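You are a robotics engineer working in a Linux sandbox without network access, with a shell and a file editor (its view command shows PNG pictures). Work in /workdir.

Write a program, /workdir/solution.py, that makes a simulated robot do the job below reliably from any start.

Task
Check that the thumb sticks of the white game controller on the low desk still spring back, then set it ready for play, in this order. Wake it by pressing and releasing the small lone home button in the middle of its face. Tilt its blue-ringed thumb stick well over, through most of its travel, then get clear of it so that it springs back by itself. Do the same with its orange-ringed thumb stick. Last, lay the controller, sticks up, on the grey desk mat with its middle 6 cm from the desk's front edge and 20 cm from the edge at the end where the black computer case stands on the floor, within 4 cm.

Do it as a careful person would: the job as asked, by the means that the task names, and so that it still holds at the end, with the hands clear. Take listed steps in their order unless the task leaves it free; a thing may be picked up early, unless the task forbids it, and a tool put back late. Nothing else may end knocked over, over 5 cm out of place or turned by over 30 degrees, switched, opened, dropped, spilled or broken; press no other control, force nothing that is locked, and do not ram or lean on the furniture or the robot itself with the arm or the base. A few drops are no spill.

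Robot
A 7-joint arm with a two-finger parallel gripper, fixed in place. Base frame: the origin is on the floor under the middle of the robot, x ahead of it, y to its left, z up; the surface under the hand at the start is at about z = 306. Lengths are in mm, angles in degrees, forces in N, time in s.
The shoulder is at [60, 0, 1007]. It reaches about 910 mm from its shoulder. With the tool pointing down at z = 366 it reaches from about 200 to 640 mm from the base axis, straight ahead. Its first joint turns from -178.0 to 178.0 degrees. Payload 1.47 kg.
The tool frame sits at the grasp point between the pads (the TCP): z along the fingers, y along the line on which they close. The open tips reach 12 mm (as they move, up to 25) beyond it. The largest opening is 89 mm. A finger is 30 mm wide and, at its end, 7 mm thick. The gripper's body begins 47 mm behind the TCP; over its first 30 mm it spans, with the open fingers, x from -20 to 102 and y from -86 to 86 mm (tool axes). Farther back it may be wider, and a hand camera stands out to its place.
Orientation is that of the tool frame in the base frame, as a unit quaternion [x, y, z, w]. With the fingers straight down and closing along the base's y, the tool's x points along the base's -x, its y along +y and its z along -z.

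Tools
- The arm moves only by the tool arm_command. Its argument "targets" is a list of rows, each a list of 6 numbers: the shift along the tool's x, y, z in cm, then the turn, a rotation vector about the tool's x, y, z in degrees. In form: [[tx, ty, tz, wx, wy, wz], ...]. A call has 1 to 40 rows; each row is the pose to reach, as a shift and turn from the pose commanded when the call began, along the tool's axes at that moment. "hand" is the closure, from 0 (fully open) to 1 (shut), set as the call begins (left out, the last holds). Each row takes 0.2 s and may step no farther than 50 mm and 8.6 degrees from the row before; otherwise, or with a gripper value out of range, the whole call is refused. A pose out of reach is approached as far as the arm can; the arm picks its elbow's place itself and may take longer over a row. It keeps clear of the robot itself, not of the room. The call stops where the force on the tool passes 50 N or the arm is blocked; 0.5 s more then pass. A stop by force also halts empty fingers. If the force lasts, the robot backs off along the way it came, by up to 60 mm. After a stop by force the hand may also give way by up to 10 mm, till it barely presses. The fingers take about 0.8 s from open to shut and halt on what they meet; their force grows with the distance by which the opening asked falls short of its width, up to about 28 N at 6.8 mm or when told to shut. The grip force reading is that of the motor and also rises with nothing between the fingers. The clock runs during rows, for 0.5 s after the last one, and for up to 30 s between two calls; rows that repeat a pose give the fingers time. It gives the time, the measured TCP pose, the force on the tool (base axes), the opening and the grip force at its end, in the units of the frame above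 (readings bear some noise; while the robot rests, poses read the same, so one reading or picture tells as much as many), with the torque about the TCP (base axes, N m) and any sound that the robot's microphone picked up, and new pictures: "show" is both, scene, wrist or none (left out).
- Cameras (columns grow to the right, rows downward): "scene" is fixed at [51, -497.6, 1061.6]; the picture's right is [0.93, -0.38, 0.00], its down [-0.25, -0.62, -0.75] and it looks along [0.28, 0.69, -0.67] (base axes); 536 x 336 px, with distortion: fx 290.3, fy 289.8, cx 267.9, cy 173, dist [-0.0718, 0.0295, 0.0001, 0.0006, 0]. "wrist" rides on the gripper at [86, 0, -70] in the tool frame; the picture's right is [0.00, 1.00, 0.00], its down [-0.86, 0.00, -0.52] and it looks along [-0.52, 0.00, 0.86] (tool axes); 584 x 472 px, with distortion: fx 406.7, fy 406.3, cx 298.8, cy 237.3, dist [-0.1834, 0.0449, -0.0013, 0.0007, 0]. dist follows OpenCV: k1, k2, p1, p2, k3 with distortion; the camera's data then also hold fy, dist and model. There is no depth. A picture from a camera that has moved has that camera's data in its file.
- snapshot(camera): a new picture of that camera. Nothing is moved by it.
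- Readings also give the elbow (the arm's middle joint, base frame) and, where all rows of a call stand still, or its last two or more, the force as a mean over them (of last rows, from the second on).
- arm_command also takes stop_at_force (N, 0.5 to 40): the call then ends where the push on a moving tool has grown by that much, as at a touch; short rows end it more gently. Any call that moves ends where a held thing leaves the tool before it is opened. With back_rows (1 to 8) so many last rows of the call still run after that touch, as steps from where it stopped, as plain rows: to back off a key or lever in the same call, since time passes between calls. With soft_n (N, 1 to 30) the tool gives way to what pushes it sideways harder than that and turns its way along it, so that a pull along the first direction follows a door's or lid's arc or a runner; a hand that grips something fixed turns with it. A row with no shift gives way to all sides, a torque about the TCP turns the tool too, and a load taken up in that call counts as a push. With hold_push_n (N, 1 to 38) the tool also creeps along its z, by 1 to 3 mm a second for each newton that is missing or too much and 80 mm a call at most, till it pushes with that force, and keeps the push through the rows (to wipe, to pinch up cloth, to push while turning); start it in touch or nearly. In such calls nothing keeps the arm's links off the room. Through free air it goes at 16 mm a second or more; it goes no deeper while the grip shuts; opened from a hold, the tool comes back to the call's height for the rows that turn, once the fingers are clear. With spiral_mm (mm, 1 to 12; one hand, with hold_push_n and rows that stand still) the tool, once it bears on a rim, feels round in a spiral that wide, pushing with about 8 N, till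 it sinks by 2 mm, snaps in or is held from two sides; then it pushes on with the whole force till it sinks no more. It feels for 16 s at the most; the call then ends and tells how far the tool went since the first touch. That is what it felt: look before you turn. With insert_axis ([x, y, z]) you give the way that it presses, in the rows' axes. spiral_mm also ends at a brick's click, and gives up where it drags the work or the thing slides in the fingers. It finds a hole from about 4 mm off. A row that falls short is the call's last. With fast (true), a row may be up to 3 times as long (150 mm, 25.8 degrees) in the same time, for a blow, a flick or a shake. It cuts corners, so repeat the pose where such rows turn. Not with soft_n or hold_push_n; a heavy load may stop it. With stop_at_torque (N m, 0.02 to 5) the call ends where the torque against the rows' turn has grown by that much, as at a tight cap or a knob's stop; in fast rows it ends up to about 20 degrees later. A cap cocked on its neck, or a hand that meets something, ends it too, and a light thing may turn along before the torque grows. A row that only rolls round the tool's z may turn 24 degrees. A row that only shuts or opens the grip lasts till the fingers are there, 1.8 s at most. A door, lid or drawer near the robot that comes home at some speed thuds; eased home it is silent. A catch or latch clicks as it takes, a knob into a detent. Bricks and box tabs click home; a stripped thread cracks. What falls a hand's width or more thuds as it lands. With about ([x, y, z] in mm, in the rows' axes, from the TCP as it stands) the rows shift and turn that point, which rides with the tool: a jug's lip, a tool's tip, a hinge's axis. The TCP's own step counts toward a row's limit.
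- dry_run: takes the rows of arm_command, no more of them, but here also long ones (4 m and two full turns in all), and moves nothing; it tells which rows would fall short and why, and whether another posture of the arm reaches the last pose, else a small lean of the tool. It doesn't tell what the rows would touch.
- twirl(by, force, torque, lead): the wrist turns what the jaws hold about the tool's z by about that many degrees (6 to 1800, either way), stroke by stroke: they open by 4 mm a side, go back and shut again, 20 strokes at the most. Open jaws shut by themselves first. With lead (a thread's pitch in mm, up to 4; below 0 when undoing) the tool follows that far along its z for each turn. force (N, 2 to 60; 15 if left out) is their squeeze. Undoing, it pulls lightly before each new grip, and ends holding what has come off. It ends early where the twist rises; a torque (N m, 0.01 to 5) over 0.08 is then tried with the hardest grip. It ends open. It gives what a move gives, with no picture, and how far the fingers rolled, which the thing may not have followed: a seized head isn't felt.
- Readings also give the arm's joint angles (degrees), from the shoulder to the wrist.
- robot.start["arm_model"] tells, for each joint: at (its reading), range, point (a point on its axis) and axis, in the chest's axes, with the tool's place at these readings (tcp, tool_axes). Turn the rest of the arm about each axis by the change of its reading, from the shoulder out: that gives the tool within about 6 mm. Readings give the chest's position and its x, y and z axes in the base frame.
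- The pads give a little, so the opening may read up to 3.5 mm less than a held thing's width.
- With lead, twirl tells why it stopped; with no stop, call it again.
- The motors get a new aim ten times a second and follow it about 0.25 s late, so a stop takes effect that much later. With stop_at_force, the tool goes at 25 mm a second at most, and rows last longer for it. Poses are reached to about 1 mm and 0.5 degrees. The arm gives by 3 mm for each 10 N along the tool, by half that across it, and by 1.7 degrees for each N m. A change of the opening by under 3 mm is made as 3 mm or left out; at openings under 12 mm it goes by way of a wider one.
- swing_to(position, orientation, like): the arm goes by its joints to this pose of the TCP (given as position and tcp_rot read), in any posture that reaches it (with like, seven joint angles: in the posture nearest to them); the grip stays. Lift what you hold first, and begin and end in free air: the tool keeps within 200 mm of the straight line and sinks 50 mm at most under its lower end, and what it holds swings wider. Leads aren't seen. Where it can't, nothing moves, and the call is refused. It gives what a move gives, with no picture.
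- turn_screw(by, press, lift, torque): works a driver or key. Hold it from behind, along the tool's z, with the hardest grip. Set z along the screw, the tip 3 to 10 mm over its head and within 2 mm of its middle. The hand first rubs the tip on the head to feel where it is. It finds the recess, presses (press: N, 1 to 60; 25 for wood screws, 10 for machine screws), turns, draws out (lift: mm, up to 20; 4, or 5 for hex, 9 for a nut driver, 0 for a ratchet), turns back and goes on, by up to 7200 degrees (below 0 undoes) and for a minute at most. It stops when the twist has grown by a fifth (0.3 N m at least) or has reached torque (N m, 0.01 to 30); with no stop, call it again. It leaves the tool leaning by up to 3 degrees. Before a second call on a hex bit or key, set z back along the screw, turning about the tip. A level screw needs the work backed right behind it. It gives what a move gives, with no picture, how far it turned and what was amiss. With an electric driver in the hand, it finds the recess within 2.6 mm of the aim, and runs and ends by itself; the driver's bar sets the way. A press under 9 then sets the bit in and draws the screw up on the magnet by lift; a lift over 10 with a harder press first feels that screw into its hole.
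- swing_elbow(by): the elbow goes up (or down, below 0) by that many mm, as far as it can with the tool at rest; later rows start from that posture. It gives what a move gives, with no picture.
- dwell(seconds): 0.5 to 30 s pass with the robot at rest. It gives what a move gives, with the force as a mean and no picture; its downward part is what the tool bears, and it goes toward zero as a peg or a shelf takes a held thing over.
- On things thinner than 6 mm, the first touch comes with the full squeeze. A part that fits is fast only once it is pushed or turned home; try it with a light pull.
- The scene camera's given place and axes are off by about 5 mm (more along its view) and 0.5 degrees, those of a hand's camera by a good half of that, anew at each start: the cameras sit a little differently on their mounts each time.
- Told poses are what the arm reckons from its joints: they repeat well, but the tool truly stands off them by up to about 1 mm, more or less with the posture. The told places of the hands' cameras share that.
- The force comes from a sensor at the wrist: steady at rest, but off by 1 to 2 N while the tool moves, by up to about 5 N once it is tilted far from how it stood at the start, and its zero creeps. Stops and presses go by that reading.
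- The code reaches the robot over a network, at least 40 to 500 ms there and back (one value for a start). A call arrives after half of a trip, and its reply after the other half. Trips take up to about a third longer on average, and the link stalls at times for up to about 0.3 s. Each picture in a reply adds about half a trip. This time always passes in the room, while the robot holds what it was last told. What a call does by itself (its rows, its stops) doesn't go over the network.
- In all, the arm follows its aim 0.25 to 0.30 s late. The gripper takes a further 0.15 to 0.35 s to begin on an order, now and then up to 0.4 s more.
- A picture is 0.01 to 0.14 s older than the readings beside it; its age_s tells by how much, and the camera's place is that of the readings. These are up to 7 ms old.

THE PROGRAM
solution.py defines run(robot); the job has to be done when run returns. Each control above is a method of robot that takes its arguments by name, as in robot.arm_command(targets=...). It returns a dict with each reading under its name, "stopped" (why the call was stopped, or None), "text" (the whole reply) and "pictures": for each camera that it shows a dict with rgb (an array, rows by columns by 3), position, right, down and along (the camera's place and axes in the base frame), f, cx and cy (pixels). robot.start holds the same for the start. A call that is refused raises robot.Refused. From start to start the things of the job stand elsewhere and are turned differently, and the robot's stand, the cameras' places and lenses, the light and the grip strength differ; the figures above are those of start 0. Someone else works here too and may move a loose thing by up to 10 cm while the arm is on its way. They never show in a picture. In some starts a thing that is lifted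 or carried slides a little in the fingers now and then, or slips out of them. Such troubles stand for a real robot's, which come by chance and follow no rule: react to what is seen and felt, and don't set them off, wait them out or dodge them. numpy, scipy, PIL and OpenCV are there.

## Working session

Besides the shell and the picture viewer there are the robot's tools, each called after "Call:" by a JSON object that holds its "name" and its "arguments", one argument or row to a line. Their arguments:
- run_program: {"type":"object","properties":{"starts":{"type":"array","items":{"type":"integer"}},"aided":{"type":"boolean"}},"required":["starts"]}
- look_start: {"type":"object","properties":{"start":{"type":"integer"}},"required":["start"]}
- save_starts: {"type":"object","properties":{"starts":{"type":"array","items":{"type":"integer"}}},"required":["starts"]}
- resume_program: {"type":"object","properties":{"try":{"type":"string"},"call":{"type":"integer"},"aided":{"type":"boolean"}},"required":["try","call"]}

Start 0 reads:
t: 0.0
position: [411.9, 326.5, 631.5]
tcp_rot: [0.0, 1.0, 0.0, 0.0]
wrist_force: [0.0, 0.0, 0.0]
torque: [0.0, 0.0, 0.0]
opening: 88.8
finger_force: 0.1
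joint angles: [40.4, 42.6, 1.9, 121.7, -4.8, 15.8, -133.6]
elbow: [239.2, 155.0, 1187.1]
chest position: [0.0, -0.2, 1007.0]
chest axes: [[1.0, 0.0004, 0.0], [-0.0004, 1.0, 0.0], [0.0, 0.0, 1.0]]
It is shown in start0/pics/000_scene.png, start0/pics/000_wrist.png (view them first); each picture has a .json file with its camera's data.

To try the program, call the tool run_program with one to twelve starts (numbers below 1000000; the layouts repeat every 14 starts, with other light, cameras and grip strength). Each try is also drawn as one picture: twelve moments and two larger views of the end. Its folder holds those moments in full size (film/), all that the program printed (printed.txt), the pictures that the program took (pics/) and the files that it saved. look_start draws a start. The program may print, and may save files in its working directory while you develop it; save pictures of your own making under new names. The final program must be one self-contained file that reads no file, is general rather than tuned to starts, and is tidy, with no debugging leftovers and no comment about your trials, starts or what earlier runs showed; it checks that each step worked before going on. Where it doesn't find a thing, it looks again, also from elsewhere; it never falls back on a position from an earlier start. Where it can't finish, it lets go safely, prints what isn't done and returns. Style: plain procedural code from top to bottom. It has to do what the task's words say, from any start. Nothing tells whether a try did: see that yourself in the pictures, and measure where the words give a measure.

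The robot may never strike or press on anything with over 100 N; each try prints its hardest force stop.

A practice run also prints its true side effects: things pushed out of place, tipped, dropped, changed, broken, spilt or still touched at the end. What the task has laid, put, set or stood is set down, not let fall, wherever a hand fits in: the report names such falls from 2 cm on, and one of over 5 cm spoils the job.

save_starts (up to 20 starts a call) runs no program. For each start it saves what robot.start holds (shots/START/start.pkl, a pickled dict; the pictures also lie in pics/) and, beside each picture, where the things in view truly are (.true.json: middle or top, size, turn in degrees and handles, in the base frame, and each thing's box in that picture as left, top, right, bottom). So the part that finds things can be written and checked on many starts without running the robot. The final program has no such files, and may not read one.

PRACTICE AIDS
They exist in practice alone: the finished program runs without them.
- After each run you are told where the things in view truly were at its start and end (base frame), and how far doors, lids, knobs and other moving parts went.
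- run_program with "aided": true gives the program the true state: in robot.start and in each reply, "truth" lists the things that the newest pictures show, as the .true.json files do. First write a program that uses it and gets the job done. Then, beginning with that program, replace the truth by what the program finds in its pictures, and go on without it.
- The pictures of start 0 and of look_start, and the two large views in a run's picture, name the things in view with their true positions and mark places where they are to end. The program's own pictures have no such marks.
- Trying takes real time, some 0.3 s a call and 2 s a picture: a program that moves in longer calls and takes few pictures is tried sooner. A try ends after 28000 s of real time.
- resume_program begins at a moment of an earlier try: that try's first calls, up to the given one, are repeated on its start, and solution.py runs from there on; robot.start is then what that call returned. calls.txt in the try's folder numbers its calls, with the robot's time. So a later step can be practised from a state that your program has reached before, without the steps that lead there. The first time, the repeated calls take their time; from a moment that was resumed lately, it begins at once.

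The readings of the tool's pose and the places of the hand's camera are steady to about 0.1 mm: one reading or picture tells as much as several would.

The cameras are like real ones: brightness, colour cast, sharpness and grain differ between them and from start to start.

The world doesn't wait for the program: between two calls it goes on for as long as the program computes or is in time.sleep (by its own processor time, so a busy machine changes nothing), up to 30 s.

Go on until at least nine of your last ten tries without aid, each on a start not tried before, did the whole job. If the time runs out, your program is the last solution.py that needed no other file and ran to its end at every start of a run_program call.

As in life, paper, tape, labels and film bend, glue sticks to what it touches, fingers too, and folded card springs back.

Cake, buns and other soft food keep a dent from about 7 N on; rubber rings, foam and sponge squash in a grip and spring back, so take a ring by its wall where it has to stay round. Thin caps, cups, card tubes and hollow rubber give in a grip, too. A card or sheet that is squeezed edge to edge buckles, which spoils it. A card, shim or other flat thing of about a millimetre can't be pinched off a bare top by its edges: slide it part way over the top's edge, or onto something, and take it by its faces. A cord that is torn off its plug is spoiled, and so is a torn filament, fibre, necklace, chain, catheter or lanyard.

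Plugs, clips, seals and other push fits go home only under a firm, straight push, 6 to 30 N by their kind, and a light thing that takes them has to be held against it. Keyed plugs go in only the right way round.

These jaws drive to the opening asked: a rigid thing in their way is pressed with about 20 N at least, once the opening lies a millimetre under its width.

```bash
cd /workdir; ls -laR . | head -50; cat start0/pics/*.json; nproc; python3 -c "import cv2, scipy, numpy; print(cv2.__version__, scipy.__version__, numpy.__version__)"; pip list 2>/dev/null
```

```text
.:
total 16
drwxr-xr-x  4 agent agent 4096 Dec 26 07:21 .
drwxr-xr-x 22 root  root  4096 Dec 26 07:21 ..
drwxr-xr-x  2 agent agent 4096 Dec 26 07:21 pics
drwxr-xr-x  3 agent agent 4096 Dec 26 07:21 start0

./pics:
total 8
drwxr-xr-x 2 agent agent 4096 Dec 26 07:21 .
drwxr-xr-x 4 agent agent 4096 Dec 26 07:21 ..

./start0:
total 12
drwxr-xr-x 3 agent agent 4096 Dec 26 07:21 .
drwxr-xr-x 4 agent agent 4096 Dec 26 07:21 ..
drwxr-xr-x 2 agent agent 4096 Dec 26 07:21 pics

./start0/pics:
total 756
drwxr-xr-x 2 agent agent   4096 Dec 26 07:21 .
drwxr-xr-x 3 agent agent   4096 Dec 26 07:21 ..
-rw-r--r-- 1 agent agent    272 Jan  1  1970 000_scene.json
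-rw-r--r-- 1 agent agent 260371 Jan  1  1970 000_scene.png
-rw-r--r-- 1 agent agent    270 Jan  1  1970 000_wrist.json
-rw-r--r-- 1 agent agent 493589 Jan  1  1970 000_wrist.png
{"position": [51.0, -497.6, 1061.6], "right": [0.9261, -0.3773, 0.0], "down": [-0.2513, -0.6168, -0.7459], "along": [0.2814, 0.6908, -0.666], "f": 290.3, "cx": 267.9, "cy": 173.0, "fy": 289.8, "dist": [-0.0718, 0.0295, 0.0001, 0.0006, 0], "model": "radial", "age_s": 0.09}{"position": [325.1, 326.8, 701.9], "right": [-0.0005, 1.0, 0.0001], "down": [0.8561, 0.0004, 0.5169], "along": [0.5169, 0.0004, -0.8561], "f": 406.7, "cx": 298.8, "cy": 237.3, "fy": 406.3, "dist": [-0.1834, 0.0449, -0.0013, 0.0007, 0], "model": "radial", "age_s": 0.05}2
4.12.0 1.16.1 2.3.5
```

View /workdir/start0/pics/000_scene.png

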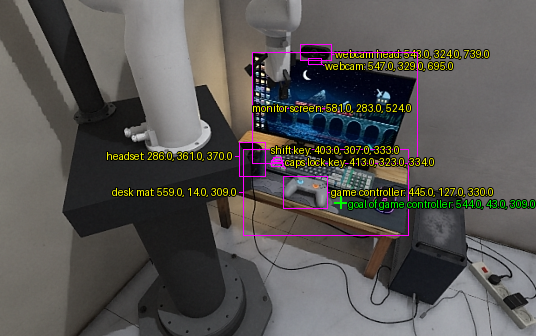

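View /workdir/start0/pics/000_wrist.png

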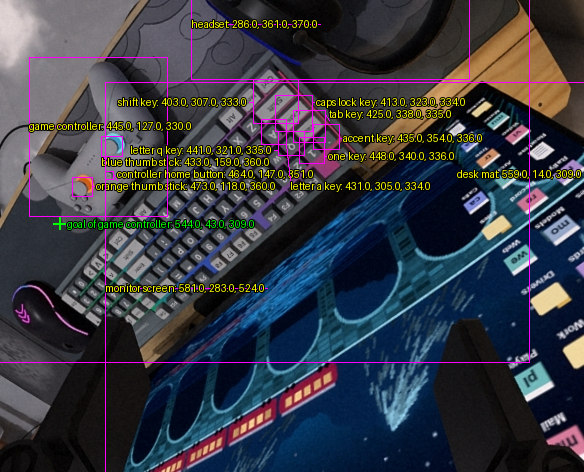

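Call:
{"name": "save_starts", "arguments": {
  "starts": [0,1,2,3,4,5,6,7,8,9,10,11,12,13]
}}

```text
shots/0: start.pkl, pics/000_scene.true.json, pics/000_wrist.true.json
shots/1: start.pkl, pics/000_scene.true.json, pics/000_wrist.true.json
shots/2: start.pkl, pics/000_scene.true.json, pics/000_wrist.true.json
shots/3: start.pkl, pics/000_scene.true.json, pics/000_wrist.true.json
shots/4: start.pkl, pics/000_scene.true.json, pics/000_wrist.true.json
shots/5: start.pkl, pics/000_scene.true.json, pics/000_wrist.true.json
shots/6: start.pkl, pics/000_scene.true.json, pics/000_wrist.true.json
shots/7: start.pkl, pics/000_scene.true.json, pics/000_wrist.true.json
shots/8: start.pkl, pics/000_scene.true.json, pics/000_wrist.true.json
shots/9: start.pkl, pics/000_scene.true.json, pics/000_wrist.true.json
shots/10: start.pkl, pics/000_scene.true.json, pics/000_wrist.true.json
shots/11: start.pkl, pics/000_scene.true.json, pics/000_wrist.true.json
shots/12: start.pkl, pics/000_scene.true.json, pics/000_wrist.true.json
shots/13: start.pkl, pics/000_scene.true.json, pics/000_wrist.true.json
```

```bash
cd /workdir; ls -R shots/0; cat shots/0/pics/000_scene.true.json; echo; cat shots/0/pics/000_wrist.true.json; echo; python3 -c "
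import pickle
d=pickle.load(open('shots/0/start.pkl','rb'))
for k,v in d.items():
    if k=='pictures':
        for c,p in v.items(): print(c,{a:(b if a!='rgb' else b.shape) for a,b in p.items()})
    else: print(k,v)
"
```

```text
shots/0:
pics
start.pkl

shots/0/pics:
000_scene.json
000_scene.png
000_scene.true.json
000_wrist.json
000_wrist.png
000_wrist.true.json
{"time_s": 0.0, "things": [{"name": "controller home button", "centre": [464.0, 147.0, 351.0], "handles": [[464.0, 147.0, 354.0]], "moves": "slides", "axis": [0.0, 0.0, -1.0], "now": -0.0, "shut_open": [0.0, 2.0]}, {"name": "blue thumb stick", "centre": [433.0, 159.0, 360.0], "handles": [[433.0, 158.0, 362.0]], "moves": "turns", "axis": [-0.71, 0.71, 0.0], "pivot": [433.0, 159.0, 342.0], "now": -0.0, "shut_open": [0.0, 22.0]}, {"name": "orange thumb stick", "centre": [473.0, 118.0, 360.0], "handles": [[473.0, 118.0, 362.0]], "moves": "turns", "axis": [-0.71, 0.71, 0.0], "pivot": [473.0, 118.0, 342.0], "now": -0.0, "shut_open": [0.0, 22.0]}, {"name": "game controller", "centre": [445.0, 127.0, 330.0], "size": [155.0, 100.0, 43.0], "yaw": -45.0, "tilt": 0, "foot_top_z": [308.0, 352.0], "box": [283, 176, 327, 208]}, {"name": "desk mat", "top": [559.0, 14.0, 309.0], "size": [140.0, 90.0], "yaw": -45.0, "box": [243, 149, 408, 235]}, {"name": "webcam", "centre": [547.0, 329.0, 695.0], "size": [40.0, 44.0, 50.0], "yaw": -45.0, "tilt": 3, "foot_top_z": [668.0, 721.0], "box": [308, 58, 321, 64]}, {"name": "webcam head", "centre": [543.0, 324.0, 739.0], "handles": [[542.0, 324.0, 745.0]], "moves": "turns", "axis": [0.04, 0.03, 1.0], "pivot": [541.0, 323.0, 720.0], "now": -0.0, "shut_open": [-60.0, 60.0], "box": [300, 44, 331, 60]}, {"name": "monitor screen", "centre": [581.0, 283.0, 524.0], "handles": [[715.0, 147.0,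 708.0]], "moves": "turns", "axis": [-0.71, 0.71, 0.0], "pivot": [599.0, 316.0, 513.0], "now": -0.0, "shut_open": [-4.0, 15.0], "box": [252, 52, 417, 163]}, {"name": "tab key", "centre": [425.0, 338.0, 335.0], "handles": [[425.0, 337.0, 340.0]], "moves": "slides", "axis": [0.03, 0.03, -1.0], "now": -0.0, "shut_open": [0.0, 4.0]}, {"name": "caps lock key", "centre": [413.0, 323.0, 334.0], "handles": [[413.0, 323.0, 339.0]], "moves": "slides", "axis": [0.03, 0.03, -1.0], "now": -0.0, "shut_open": [0.0, 4.0], "box": [273, 157, 281, 162]}, {"name": "accent key", "centre": [435.0, 354.0, 336.0], "handles": [[435.0, 354.0, 341.0]], "moves": "slides", "axis": [0.03, 0.03, -1.0], "now": -0.0, "shut_open": [0.0, 4.0]}, {"name": "letter q key", "centre": [441.0, 321.0, 335.0], "handles": [[441.0, 321.0, 340.0]], "moves": "slides", "axis": [0.03, 0.03, -1.0], "now": -0.0, "shut_open": [0.0, 4.0]}, {"name": "one key", "centre": [448.0, 340.0, 336.0], "handles": [[448.0, 340.0, 341.0]], "moves": "slides", "axis": [0.03, 0.03, -1.0], "now": -0.0, "shut_open": [0.0, 4.0]}, {"name": "letter a key", "centre": [431.0, 305.0, 334.0], "handles": [[431.0, 304.0, 339.0]], "moves": "slides", "axis": [0.03, 0.03, -1.0], "now": -0.0, "shut_open": [0.0, 4.0]}, {"name": "shift key", "centre": [403.0, 307.0, 333.0], "handles": [[403.0, 307.0, 338.0]], "moves": "slides", "axis": [0.03, 0.03, -1.0], "now": -0.0, "shut_open": [0.0, 4.0], "box": [271, 160, 282, 166]}, {"name": "headset", "centre": [286.0, 361.0, 370.0], "size": [189.0, 189.0, 123.0], "yaw": -45.0, "tilt": 0, "foot_top_z": [308.0, 431.0], "box": [239, 142, 265, 176]}]}
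{"time_s": 0.0, "things": [{"name": "controller home button", "centre": [464.0, 147.0, 351.0], "handles": [[464.0, 147.0, 354.0]], "moves": "slides", "axis": [0.0, 0.0, -1.0], "now": -0.0, "shut_open": [0.0, 2.0], "box": [105, 171, 113, 179]}, {"name": "blue thumb stick", "centre": [433.0, 159.0, 360.0], "handles": [[433.0, 158.0, 362.0]], "moves": "turns", "axis": [-0.71, 0.71, 0.0], "pivot": [433.0, 159.0, 342.0], "now": -0.0, "shut_open": [0.0, 22.0], "box": [101, 136, 122, 156]}, {"name": "orange thumb stick", "centre": [473.0, 118.0, 360.0], "handles": [[473.0, 118.0, 362.0]], "moves": "turns", "axis": [-0.71, 0.71, 0.0], "pivot": [473.0, 118.0, 342.0], "now": -0.0, "shut_open": [0.0, 22.0], "box": [72, 177, 92, 196]}, {"name": "game controller", "centre": [445.0, 127.0, 330.0], "size": [155.0, 100.0, 43.0], "yaw": -45.0, "tilt": 0, "foot_top_z": [308.0, 352.0], "box": [29, 57, 167, 216]}, {"name": "desk mat", "top": [559.0, 14.0, 309.0], "size": [140.0, 90.0], "yaw": -45.0, "box": [-14, -19, 529, 362]}, {"name": "webcam", "centre": [547.0, 329.0, 695.0], "size": [40.0, 44.0, 50.0], "yaw": -45.0, "tilt": 3, "foot_top_z": [668.0, 721.0]}, {"name": "webcam head", "centre": [543.0, 324.0, 739.0], "handles": [[542.0, 324.0, 745.0]], "moves": "turns", "axis": [0.04, 0.03, 1.0], "pivot": [541.0, 323.0, 720.0], "now": -0.0, "shut_open": [-60.0, 60.0]}, {"name": "monitor screen", "centre": [581.0, 283.0, 524.0], "handles": [[715.0, 147.0, 708.0]], "moves": "turns", "axis": [-0.71, 0.71, 0.0], "pivot": [599.0, 316.0, 513.0], "now": -0.0, "shut_open": [-4.0, 15.0], "box": [105, 82, 612, 495]}, {"name": "tab key", "centre": [425.0, 338.0, 335.0], "handles": [[425.0, 337.0, 340.0]], "moves": "slides", "axis": [0.03, 0.03, -1.0], "now": -0.0, "shut_open": [0.0, 4.0], "box": [293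, 110, 325, 142]}, {"name": "caps lock key", "centre": [413.0, 323.0, 334.0], "handles": [[413.0, 323.0, 339.0]], "moves": "slides", "axis": [0.03, 0.03, -1.0], "now": -0.0, "shut_open": [0.0, 4.0], "box": [275, 95, 312, 131]}, {"name": "accent key", "centre": [435.0, 354.0, 336.0], "handles": [[435.0, 354.0, 341.0]], "moves": "slides", "axis": [0.03, 0.03, -1.0], "now": -0.0, "shut_open": [0.0, 4.0], "box": [313, 124, 339, 149]}, {"name": "letter q key", "centre": [441.0, 321.0, 335.0], "handles": [[441.0, 321.0, 340.0]], "moves": "slides", "axis": [0.03, 0.03, -1.0], "now": -0.0, "shut_open": [0.0, 4.0], "box": [278, 131, 304, 155]}, {"name": "one key", "centre": [448.0, 340.0, 336.0], "handles": [[448.0, 340.0, 341.0]], "moves": "slides", "axis": [0.03, 0.03, -1.0], "now": -0.0, "shut_open": [0.0, 4.0], "box": [299, 137, 324, 163]}, {"name": "letter a key", "centre": [431.0, 305.0, 334.0], "handles": [[431.0, 304.0, 339.0]], "moves": "slides", "axis": [0.03, 0.03, -1.0], "now": -0.0, "shut_open": [0.0, 4.0], "box": [261, 119, 286, 144]}, {"name": "shift key", "centre": [403.0, 307.0, 333.0], "handles": [[403.0, 307.0, 338.0]], "moves": "slides", "axis": [0.03, 0.03, -1.0], "now": -0.0, "shut_open": [0.0, 4.0], "box": [253, 79, 298, 123]}, {"name": "headset", "centre": [286.0, 361.0, 370.0], "size": [189.0, 189.0, 123.0], "yaw": -45.0, "tilt": 0, "foot_top_z": [308.0, 431.0], "box": [191, -29, 469, 79]}]}
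stopped None
text t: 0.0
position: [411.9, 326.5, 631.5]
tcp_rot: [0.0, 1.0, 0.0, 0.0]
wrist_force: [0.0, 0.0, 0.0]
torque: [0.0, 0.0, 0.0]
opening: 88.8
finger_force: 0.1
joint angles: [40.4, 42.6, 1.9, 121.7, -4.8, 15.8, -133.6]
elbow: [239.2, 155.0, 1187.1]
chest position: [0.0, -0.2, 1007.0]
chest axes: [[1.0, 0.0004, 0.0], [-0.0004, 1.0, 0.0], [0.0, 0.0, 1.0]]
t 0.0
position [411.9, 326.5, 631.5]
tcp_rot [0.0, 1.0, 0.0, 0.0]
wrist_force [0.0, 0.0, 0.0]
torque [0.0, 0.0, 0.0]
opening 88.8
finger_force 0.1
joint angles [40.4, 42.6, 1.9, 121.7, -4.8, 15.8, -133.6]
elbow [239.2, 155.0, 1187.1]
chest position [0.0, -0.2, 1007.0]
chest axes [[1.0, 0.0004, 0.0], [-0.0004, 1.0, 0.0], [0.0, 0.0, 1.0]]
scene {'position': array([  51. , -497.6, 1061.6]), 'right': array([ 0.9261, -0.3773,  0.    ]), 'down': array([-0.2513, -0.6168, -0.7459]), 'along': array([ 0.2814,  0.6908, -0.666 ]), 'f': 290.3, 'cx': 267.9, 'cy': 173.0, 'fy': 289.8, 'dist': array([-0.0718,  0.0295,  0.0001,  0.0006,  0.    ]), 'model': 'radial', 'age_s': 0.09, 'rgb': (336, 536, 3)}
wrist {'position': array([325.1, 326.8, 701.9]), 'right': array([-5.e-04,  1.e+00,  1.e-04]), 'down': array([8.561e-01, 4.000e-04, 5.169e-01]), 'along': array([ 5.169e-01,  4.000e-04, -8.561e-01]), 'f': 406.7, 'cx': 298.8, 'cy': 237.3, 'fy': 406.3, 'dist': array([-0.1834,  0.0449, -0.0013,  0.0007,  0.    ]), 'model': 'radial', 'age_s': 0.05, 'rgb': (472, 584, 3)}
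arm_model {'at': [40.39, 42.63, 1.91, 121.68, -4.78, 15.76, -133.63], 'range': [[-175.0, 175.0], [-116.0, 118.0], [-175.0, 175.0], [-3.0, 181.0], [-175.0, 175.0], [-95.0, 178.0], [-175.0, 175.0]], 'point': [[60.0, 0.0, 0.0], [60.0, 0.0, 0.0], [211.2, 128.6, 215.6], [239.4, 154.9, 180.0], [359.5, 271.6, -128.7], [359.5, 271.6, -128.7], [411.9, 326.6, -225.7]], 'axis': [[0.0, 0.0, 1.0], [-0.6479, 0.7617, 0.0], [0.5159, 0.4389, 0.7357], [-0.6663, 0.7454, 0.0226], [0.1873, 0.1965, -0.9625], [-0.724, 0.6898, 0.0], [-0.0001, -0.0002, -1.0]], 'slides': [False, False, False, False, False, False, False], 'tcp': [411.9, 326.6, -375.5], 'tool_axes': [[-1.0, -0.0002, 0.0001], [-0.0002, 1.0, -0.0002], [-0.0001, -0.0002, -1.0]]}
```

```bash
cd /workdir; mkdir -p dev; cat > dev/summ.py <<'E'
import pickle,json,numpy as np,cv2,sys
S=[];W=[]
for s in range(14):
    d=pickle.load(open(f'shots/{s}/start.pkl','rb'))
    T={}
    for c in('scene','wrist'):
        for t in json.load(open(f'shots/{s}/pics/000_{c}.true.json'))['things']: T[t['name']]=t
    print('---',s,d['position'],d['tcp_rot'],d['joint angles'],d['chest position'],d['opening'])
    for c in('scene','wrist'):
        p=d['pictures'][c];print('  ',c,p['position'],p['along'],p['f'],p['rgb'].shape,p['dist'])
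    for n,t in T.items():
        if 'key' in n and 'shift' not in n: continue
        print('    ',n,t.get('centre',t.get('top')),t.get('size',''),t.get('yaw',''),t.get('axis',''),t.get('foot_top_z',''))
    S.append(cv2.resize(d['pictures']['scene']['rgb'],(640,400)));W.append(cv2.resize(d['pictures']['wrist']['rgb'],(584,472)))
for nm,L in(('S',S),('W',W)):
    for i,im in enumerate(L): cv2.putText(im,str(i),(5,25),0,1,(255,255,0),2)
    L=L+[L[0]*0]*4
    for k in range(3):
        cv2.imwrite(f'dev/{nm}{k}.png',np.vstack([np.hstack(L[k*6+j*3:k*6+j*3+3]) for j in range(2)])[...,::-1])
E
python3 dev/summ.py
```

```text
--- 0 [411.9, 326.5, 631.5] [0.0, 1.0, 0.0, 0.0] [40.4, 42.6, 1.9, 121.7, -4.8, 15.8, -133.6] [0.0, -0.2, 1007.0] 88.8
   scene [  51.  -497.6 1061.6] [ 0.2814  0.6908 -0.666 ] 290.3 (336, 536, 3) [-0.0718  0.0295  0.0001  0.0006  0.    ]
   wrist [325.1 326.8 701.9] [ 5.169e-01  4.000e-04 -8.561e-01] 406.7 (472, 584, 3) [-0.1834  0.0449 -0.0013  0.0007  0.    ]
     controller home button [464.0, 147.0, 351.0]   [0.0, 0.0, -1.0] 
     blue thumb stick [433.0, 159.0, 360.0]   [-0.71, 0.71, 0.0] 
     orange thumb stick [473.0, 118.0, 360.0]   [-0.71, 0.71, 0.0] 
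     game controller [445.0, 127.0, 330.0] [155.0, 100.0, 43.0] -45.0  [308.0, 352.0]
     desk mat [559.0, 14.0, 309.0] [140.0, 90.0] -45.0  
     webcam [547.0, 329.0, 695.0] [40.0, 44.0, 50.0] -45.0  [668.0, 721.0]
     webcam head [543.0, 324.0, 739.0]   [0.04, 0.03, 1.0] 
     monitor screen [581.0, 283.0, 524.0]   [-0.71, 0.71, 0.0] 
     shift key [403.0, 307.0, 333.0]   [0.03, 0.03, -1.0] 
     headset [286.0, 361.0, 370.0] [189.0, 189.0, 123.0] -45.0  [308.0, 431.0]
--- 1 [216.7, 396.6, 639.1] [-0.001, 1.0, 0.0, 0.0] [56.2, 37.4, 8.1, 132.7, -25.9, 11.3, -91.9] [0.2, -0.0, 1006.9] 88.8
   scene [ 400.1 -497.1  902. ] [ 0.0167  0.8296 -0.5582] 232.6 (336, 536, 3) [-0.0718  0.0295  0.0001  0.0006  0.    ]
   wrist [130.8 396.5 709.7] [ 0.518   0.0014 -0.8554] 406.7 (472, 584, 3) [-0.1834  0.0449 -0.0013  0.0007  0.    ]
     controller home button [464.0, 217.0, 351.0]   [0.0, 0.0, -1.0] 
     blue thumb stick [433.0, 229.0, 360.0]   [-0.71, 0.71, 0.0] 
     game controller [445.0, 198.0, 330.0] [155.0, 100.0, 43.0] -45.0  [308.0, 352.0]
     desk mat [559.0, 85.0, 309.0] [140.0, 90.0] -45.0  
     extension lead plug [52.0, 527.0, 760.0] [34.0, 34.0, 55.0] 39.0  [743.0, 777.0]
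     lamp plug [13.0, 495.0, 500.0] [34.0, 34.0, 55.0] 39.0  [483.0, 517.0]
     headset [286.0, 431.0, 370.0] [189.0, 189.0, 123.0] -45.0  [308.0, 431.0]
     lamp cord [116.0, 491.0, 359.0]    
     webcam [547.0, 400.0, 695.0] [40.0, 44.0, 50.0] -45.0  [668.0, 721.0]
     webcam head [543.0, 395.0, 739.0]   [0.04, 0.03, 1.0] 
     shift key [403.0, 378.0, 333.0]   [0.03, 0.03, -1.0] 
--- 2 [434.6, -160.7, 605.8] [0.0, 1.0, 0.0, 0.001] [-0.6, 44.6, -13.8, 129.9, 57.3, 11.4, 112.7] [-0.1, -0.0, 1007.1] 88.8
   scene [ 222.7 -498.7  902.1] [ 0.7589  0.363  -0.5406] 264.5 (336, 536, 3) [-0.0718  0.0295  0.0001  0.0006  0.    ]
   wrist [ 348.6 -160.9  676.1] [ 0.5189 -0.0017 -0.8548] 406.7 (472, 584, 3) [-0.1834  0.0449 -0.0013  0.0007  0.    ]
     blue thumb stick [468.0, 194.0, 360.0]   [-0.71, 0.71, 0.0] 
     orange thumb stick [508.0, 153.0, 360.0]   [-0.71, 0.71, 0.0] 
     game controller [480.0, 163.0, 330.0] [155.0, 100.0, 43.0] -45.0  [308.0, 352.0]
     desk mat [594.0, 49.0, 309.0] [140.0, 90.0] -45.0  
     controller one button [522.0, 137.0, 351.0]   [0.0, 0.0, -1.0] 
     controller two button [535.0, 138.0, 351.0]   [0.0, 0.0, -1.0] 
     controller three button [523.0, 149.0, 351.0]   [0.0, 0.0, -1.0] 
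     controller four button [535.0, 150.0, 351.0]   [0.0, 0.0, -1.0] 
     next bumper [541.0, 167.0, 346.0]   [-0.71, -0.71, 0.0] 
     throttle trigger [547.0, 167.0, 337.0]   [-0.71, -0.71, 0.0] 
     mouse [722.0, 26.0, 329.0] [70.0, 122.0, 41.0] -54.0  [308.0, 349.0]
--- 3 [223.2, 365.2, 569.9] [0.0, 1.0, 0.0, 0.0] [41.0, 52.1, 14.4, 125.1, -72.2, 11.9, -58.3] [0.1, -0.1, 1007.1] 88.9
   scene [ 219.9 -647.4  901.6] [-0.0091  0.7379 -0.6748] 232.3 (336, 536, 3) [-0.0718  0.0295  0.0001  0.0006  0.    ]
   wrist [137.1 364.7 639.9] [ 5.17e-01  5.00e-04 -8.56e-01] 406.7 (472, 584, 3) [-0.1834  0.0449 -0.0013  0.0007  0.    ]
     orange thumb stick [473.0, 118.0, 360.0]   [-0.71, 0.71, 0.0] 
     game controller [445.0, 127.0, 330.0] [155.0, 100.0, 43.0] -45.0  [308.0, 352.0]
     desk mat [559.0, 14.0, 309.0] [140.0, 90.0] -45.0  
     headset [286.0, 361.0, 370.0] [189.0, 189.0, 123.0] -45.0  [308.0, 431.0]
     lamp cord [116.0, 420.0, 359.0]    
     extension lead plug [52.0, 456.0, 760.0] [34.0, 34.0, 55.0] 39.0  [743.0, 777.0]
     shift key [403.0, 307.0, 333.0]   [0.03, 0.03, -1.0] 
--- 4 [255.1, 414.5, 564.5] [0.0, 1.0, 0.001, 0.0] [47.4, 54.8, 11.2, 117.1, -46.7, 12.4, -80.0] [-0.1, -0.2, 1007.0] 88.8
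   scene [399.9 498.  901.1] [-0.0272 -0.5786 -0.8151] 273.0 (336, 536, 3) [-0.0718  0.0295  0.0001  0.0006  0.    ]
   wrist [169.2 414.5 634.5] [ 5.156e-01  6.000e-04 -8.568e-01] 406.7 (472, 584, 3) [-0.1834  0.0449 -0.0013  0.0007  0.    ]
     blue thumb stick [433.0, 229.0, 360.0]   [-0.71, 0.71, 0.0] 
     orange thumb stick [473.0, 189.0, 360.0]   [-0.71, 0.71, 0.0] 
     game controller [445.0, 198.0, 330.0] [155.0, 100.0, 43.0] -45.0  [308.0, 352.0]
     desk mat [559.0, 85.0, 309.0] [140.0, 90.0] -45.0  
     headset [286.0, 431.0, 370.0] [189.0, 189.0, 123.0] -45.0  [308.0, 431.0]
     lamp cord [116.0, 490.0, 359.0]    
     lamp plug [13.0, 495.0, 500.0] [34.0, 34.0, 55.0] 39.0  [483.0, 517.0]
     shift key [403.0, 377.0, 333.0]   [0.03, 0.03, -1.0] 
--- 5 [248.0, 351.8, 583.0] [0.0, 1.0, 0.0, 0.0] [37.1, 49.3, 14.5, 127.3, -68.7, 11.7, -65.1] [0.1, 0.1, 1006.8] 88.7
   scene [399.5 498.9 900.7] [-0.1644 -0.3276 -0.9304] 235.5 (336, 536, 3) [-0.0718  0.0295  0.0001  0.0006  0.    ]
   wrist [162.3 351.6 653.5] [ 0.5163  0.0015 -0.8564] 406.7 (472, 584, 3) [-0.1834  0.0449 -0.0013  0.0007  0.    ]
     blue thumb stick [468.0, 194.0, 360.0]   [-0.71, 0.71, 0.0] 
     orange thumb stick [508.0, 154.0, 360.0]   [-0.71, 0.71, 0.0] 
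     game controller [480.0, 163.0, 330.0] [155.0, 100.0, 43.0] -45.0  [308.0, 352.0]
     desk mat [594.0, 50.0, 309.0] [140.0, 90.0] -45.0  
     headset [321.0, 396.0, 370.0] [189.0, 189.0, 123.0] -45.0  [308.0, 431.0]
     lamp plug [48.0, 459.0, 500.0] [34.0, 34.0, 55.0] 39.0  [483.0, 517.0]
     lamp cord [152.0, 455.0, 359.0]    
     shift key [439.0, 342.0, 333.0]   [0.03, 0.03, -1.0] 
--- 6 [482.6, -82.7, 587.4] [0.0, 1.0, 0.0, 0.0] [5.5, 48.5, -9.6, 125.1, 46.6, 9.9, 133.0] [0.1, -0.1, 1007.0] 88.8
   scene [ 219.4 -648.1 1061. ] [-0.1597  0.5291 -0.8334] 284.9 (336, 536, 3) [-0.0718  0.0295  0.0001  0.0006  0.    ]
   wrist [395.6 -82.9 657.5] [ 0.5165 -0.     -0.8563] 406.7 (472, 584, 3) [-0.1834  0.0449 -0.0013  0.0007  0.    ]
     controller home button [464.0, 146.0, 351.0]   [0.0, 0.0, -1.0] 
     blue thumb stick [433.0, 158.0, 360.0]   [-0.71, 0.71, 0.0] 
     orange thumb stick [473.0, 118.0, 360.0]   [-0.71, 0.71, 0.0] 
     game controller [445.0, 127.0, 330.0] [155.0, 100.0, 43.0] -45.0  [308.0, 352.0]
     desk mat [559.0, 14.0, 309.0] [140.0, 90.0] -45.0  
     controller one button [487.0, 102.0, 351.0]   [0.0, 0.0, -1.0] 
     controller two button [499.0, 102.0, 351.0]   [0.0, 0.0, -1.0] 
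     controller three button [488.0, 114.0, 351.0]   [0.0, 0.0, -1.0] 
     controller four button [500.0, 114.0, 351.0]   [0.0, 0.0, -1.0] 
     next bumper [505.0, 131.0, 346.0]   [-0.71, -0.71, 0.0] 
--- 7 [440.3, -102.9, 584.6] [-0.001, 1.0, 0.001, 0.0] [10.3, 48.9, -14.9, 128.1, 70.6, 11.9, 110.2] [0.0, 0.1, 1007.1] 88.8
   scene [  52.1 -497.5 1062.6] [ 0.6088  0.6954 -0.3818] 275.5 (336, 536, 3) [-0.0718  0.0295  0.0001  0.0006  0.    ]
   wrist [ 354.2 -103.5  655.1] [ 0.5177  0.0023 -0.8556] 406.7 (472, 584, 3) [-0.1834  0.0449 -0.0013  0.0007  0.    ]
     game controller [445.0, 198.0, 330.0] [155.0, 100.0, 43.0] -45.0  [308.0, 352.0]
     desk mat [559.0, 85.0, 309.0] [140.0, 90.0] -45.0  
     controller one button [487.0, 173.0, 351.0]   [0.0, 0.0, -1.0] 
     controller two button [499.0, 173.0, 351.0]   [0.0, 0.0, -1.0] 
     controller three button [488.0, 185.0, 351.0]   [0.0, 0.0, -1.0] 
     controller four button [500.0, 185.0, 351.0]   [0.0, 0.0, -1.0] 
     next bumper [505.0, 202.0, 346.0]   [-0.71, -0.71, 0.0] 
     mouse [686.0, 62.0, 329.0] [70.0, 122.0, 41.0] -54.0  [308.0, 349.0]
     throttle trigger [512.0, 203.0, 337.0]   [-0.71, -0.71, 0.0] 
--- 8 [345.1, 295.7, 634.8] [0.0, 1.0, 0.0, 0.0] [26.5, 38.2, 12.7, 133.8, -42.4, 11.6, -101.7] [-0.1, -0.1, 1007.1] 88.8
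   scene [  51.9 -497.7 1062.1] [ 0.5479  0.6534 -0.5223] 263.5 (336, 536, 3) [-0.0718  0.0295  0.0001  0.0006  0.    ]
   wrist [259. 296. 705.] [ 5.168e-01  1.000e-04 -8.561e-01] 406.7 (472, 584, 3) [-0.1834  0.0449 -0.0013  0.0007  0.    ]
     controller home button [499.0, 182.0, 351.0]   [0.0, 0.0, -1.0] 
     blue thumb stick [468.0, 194.0, 360.0]   [-0.71, 0.71, 0.0] 
     orange thumb stick [508.0, 154.0, 360.0]   [-0.71, 0.71, 0.0] 
     game controller [480.0, 163.0, 330.0] [155.0, 100.0, 43.0] -45.0  [308.0, 352.0]
     desk mat [594.0, 50.0, 309.0] [140.0, 90.0] -45.0  
     webcam [582.0, 365.0, 695.0] [40.0, 44.0, 50.0] -45.0  [668.0, 721.0]
     webcam head [578.0, 360.0, 739.0]   [0.04, 0.03, 1.0] 
     headset [321.0, 396.0, 370.0] [189.0, 189.0, 123.0] -45.0  [308.0, 431.0]
     monitor screen [616.0, 319.0, 524.0]   [-0.71, 0.71, 0.0] 
     direction pad [461.0, 213.0, 351.0]   [0.0, 0.0, -1.0] 
     shift key [439.0, 342.0, 333.0]   [0.03, 0.03, -1.0] 
--- 9 [276.4, 267.7, 601.8] [0.0, 1.0, 0.0, 0.0] [22.0, 43.7, 15.4, 136.3, -84.7, 10.6, -62.2] [-0.0, 0.0, 1007.0] 89.0
   scene [  49.9 -496.7  902.8] [-0.04    0.9423 -0.3323] 235.6 (336, 536, 3) [-0.0718  0.0295  0.0001  0.0006  0.    ]
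   wrist [190.5 267.4 672.4] [ 0.5171  0.0009 -0.8559] 406.7 (472, 584, 3) [-0.1834  0.0449 -0.0013  0.0007  0.    ]
     controller home button [464.0, 146.0, 351.0]   [0.0, 0.0, -1.0] 
     blue thumb stick [433.0, 158.0, 360.0]   [-0.71, 0.71, 0.0] 
     orange thumb stick [473.0, 118.0, 360.0]   [-0.71, 0.71, 0.0] 
     game controller [445.0, 127.0, 330.0] [155.0, 100.0, 43.0] -45.0  [308.0, 352.0]
     desk mat [559.0, 14.0, 309.0] [140.0, 90.0] -45.0  
     headset [286.0, 361.0, 370.0] [189.0, 189.0, 123.0] -45.0  [308.0, 431.0]
     webcam [547.0, 329.0, 695.0] [40.0, 44.0, 50.0] -45.0  [668.0, 721.0]
     shift key [403.0, 307.0, 333.0]   [0.03, 0.03, -1.0] 
     webcam head [543.0, 324.0, 739.0]   [0.04, 0.03, 1.0] 
     direction pad [426.0, 177.0, 351.0]   [0.0, 0.0, -1.0] 
--- 10 [238.5, 398.9, 576.5] [0.001, 1.0, 0.0, 0.0] [48.8, 51.1, 10.0, 122.3, -48.3, 10.5, -76.9] [-0.0, 0.1, 1006.9] 88.8
   scene [400.7 498.7 900.7] [ 0.1857 -0.3637 -0.9128] 252.8 (336, 536, 3) [-0.0718  0.0295  0.0001  0.0006  0.    ]
   wrist [152.6 399.3 646.9] [ 0.5174 -0.0024 -0.8558] 406.7 (472, 584, 3) [-0.1834  0.0449 -0.0013  0.0007  0.    ]
     blue thumb stick [433.0, 229.0, 360.0]   [-0.71, 0.71, 0.0] 
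     orange thumb stick [473.0, 189.0, 360.0]   [-0.71, 0.71, 0.0] 
     game controller [445.0, 198.0, 330.0] [155.0, 100.0, 43.0] -45.0  [308.0, 352.0]
     desk mat [559.0, 85.0, 309.0] [140.0, 90.0] -45.0  
     headset [286.0, 431.0, 370.0] [189.0, 189.0, 123.0] -45.0  [308.0, 431.0]
     lamp cord [116.0, 491.0, 359.0]    
     shift key [403.0, 378.0, 333.0]   [0.03, 0.03, -1.0] 
--- 11 [465.0, 128.0, 544.1] [-0.001, 1.0, 0.0, 0.0] [-4.8, 57.8, 13.0, 118.2, -67.2, 11.9, -111.0] [0.0, -0.1, 1007.0] 88.7
   scene [ 219.6 -498.3 1060.9] [-0.1089  0.4683 -0.8769] 245.7 (336, 536, 3) [-0.0718  0.0295  0.0001  0.0006  0.    ]
   wrist [378.7 127.2 614.2] [ 0.5167  0.0016 -0.8562] 406.7 (472, 584, 3) [-0.1834  0.0449 -0.0013  0.0007  0.    ]
     controller home button [499.0, 182.0, 351.0]   [0.0, 0.0, -1.0] 
     blue thumb stick [468.0, 194.0, 360.0]   [-0.71, 0.71, 0.0] 
     orange thumb stick [508.0, 154.0, 360.0]   [-0.71, 0.71, 0.0] 
     game controller [480.0, 163.0, 330.0] [155.0, 100.0, 43.0] -45.0  [308.0, 352.0]
     desk mat [594.0, 50.0, 309.0] [140.0, 90.0] -45.0  
     controller one button [522.0, 137.0, 351.0]   [0.0, 0.0, -1.0] 
     controller three button [523.0, 149.0, 351.0]   [0.0, 0.0, -1.0] 
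     controller two button [534.0, 138.0, 351.0]   [0.0, 0.0, -1.0] 
     controller four button [535.0, 150.0, 351.0]   [0.0, 0.0, -1.0] 
     direction pad [461.0, 213.0, 351.0]   [0.0, 0.0, -1.0] 
     next bumper [541.0, 167.0, 346.0]   [-0.71, -0.71, 0.0] 
     back bumper [484.0, 223.0, 346.0]   [-0.71, -0.71, 0.0] 
     brake trigger [485.0, 230.0, 337.0]   [-0.71, -0.71, 0.0] 
     monitor screen [616.0, 319.0, 524.0]   [-0.71, 0.71, 0.0] 
--- 12 [431.8, 33.0, 555.3] [-0.001, 1.0, 0.0, 0.0] [-24.4, 54.9, 16.7, 125.7, -87.7, 13.6, -106.9] [-0.1, 0.0, 1007.1] 88.7
   scene [  49.8 -498.6 1060.8] [-0.0536  0.4052 -0.9127] 237.5 (336, 536, 3) [-0.0718  0.0295  0.0001  0.0006  0.    ]
   wrist [344.9  33.3 625.6] [ 5.174e-01 -3.000e-04 -8.558e-01] 406.7 (472, 584, 3) [-0.1834  0.0449 -0.0013  0.0007  0.    ]
     controller home button [464.0, 217.0, 351.0]   [0.0, 0.0, -1.0] 
     blue thumb stick [433.0, 229.0, 360.0]   [-0.71, 0.71, 0.0] 
     orange thumb stick [473.0, 189.0, 360.0]   [-0.71, 0.71, 0.0] 
     game controller [445.0, 198.0, 330.0] [155.0, 100.0, 43.0] -45.0  [308.0, 352.0]
     desk mat [559.0, 85.0, 309.0] [140.0, 90.0] -45.0  
     controller one button [487.0, 173.0, 351.0]   [0.0, 0.0, -1.0] 
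     controller two button [499.0, 173.0, 351.0]   [0.0, 0.0, -1.0] 
     controller three button [488.0, 185.0, 351.0]   [0.0, 0.0, -1.0] 
     controller four button [500.0, 185.0, 351.0]   [0.0, 0.0, -1.0] 
     next bumper [505.0, 202.0, 346.0]   [-0.71, -0.71, 0.0] 
     direction pad [426.0, 248.0, 351.0]   [0.0, 0.0, -1.0] 
--- 13 [243.3, 356.0, 562.4] [-0.001, 1.0, 0.0, 0.0] [37.3, 53.7, 14.7, 123.8, -74.2, 12.3, -60.0] [-0.1, -0.0, 1007.0] 88.8
   scene [398.7 498.6 901. ] [-0.3504 -0.3974 -0.8481] 255.6 (336, 536, 3) [-0.0718  0.0295  0.0001  0.0006  0.    ]
   wrist [157.3 356.  632.8] [ 5.175e-01 -2.000e-04 -8.557e-01] 406.7 (472, 584, 3) [-0.1834  0.0449 -0.0013  0.0007  0.    ]
     blue thumb stick [468.0, 194.0, 360.0]   [-0.71, 0.71, 0.0] 
     orange thumb stick [508.0, 154.0, 360.0]   [-0.71, 0.71, 0.0] 
     game controller [480.0, 163.0, 330.0] [155.0, 100.0, 43.0] -45.0  [308.0, 352.0]
     desk mat [594.0, 50.0, 309.0] [140.0, 90.0] -45.0  
     headset [321.0, 396.0, 370.0] [189.0, 189.0, 123.0] -45.0  [308.0, 431.0]
     lamp plug [48.0, 459.0, 500.0] [34.0, 34.0, 55.0] 39.0  [483.0, 517.0]
     lamp cord [152.0, 455.0, 359.0]    
     extension lead plug [87.0, 491.0, 760.0] [34.0, 34.0, 55.0] 39.0  [743.0, 777.0]
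     shift key [439.0, 342.0, 333.0]   [0.03, 0.03, -1.0] 
```

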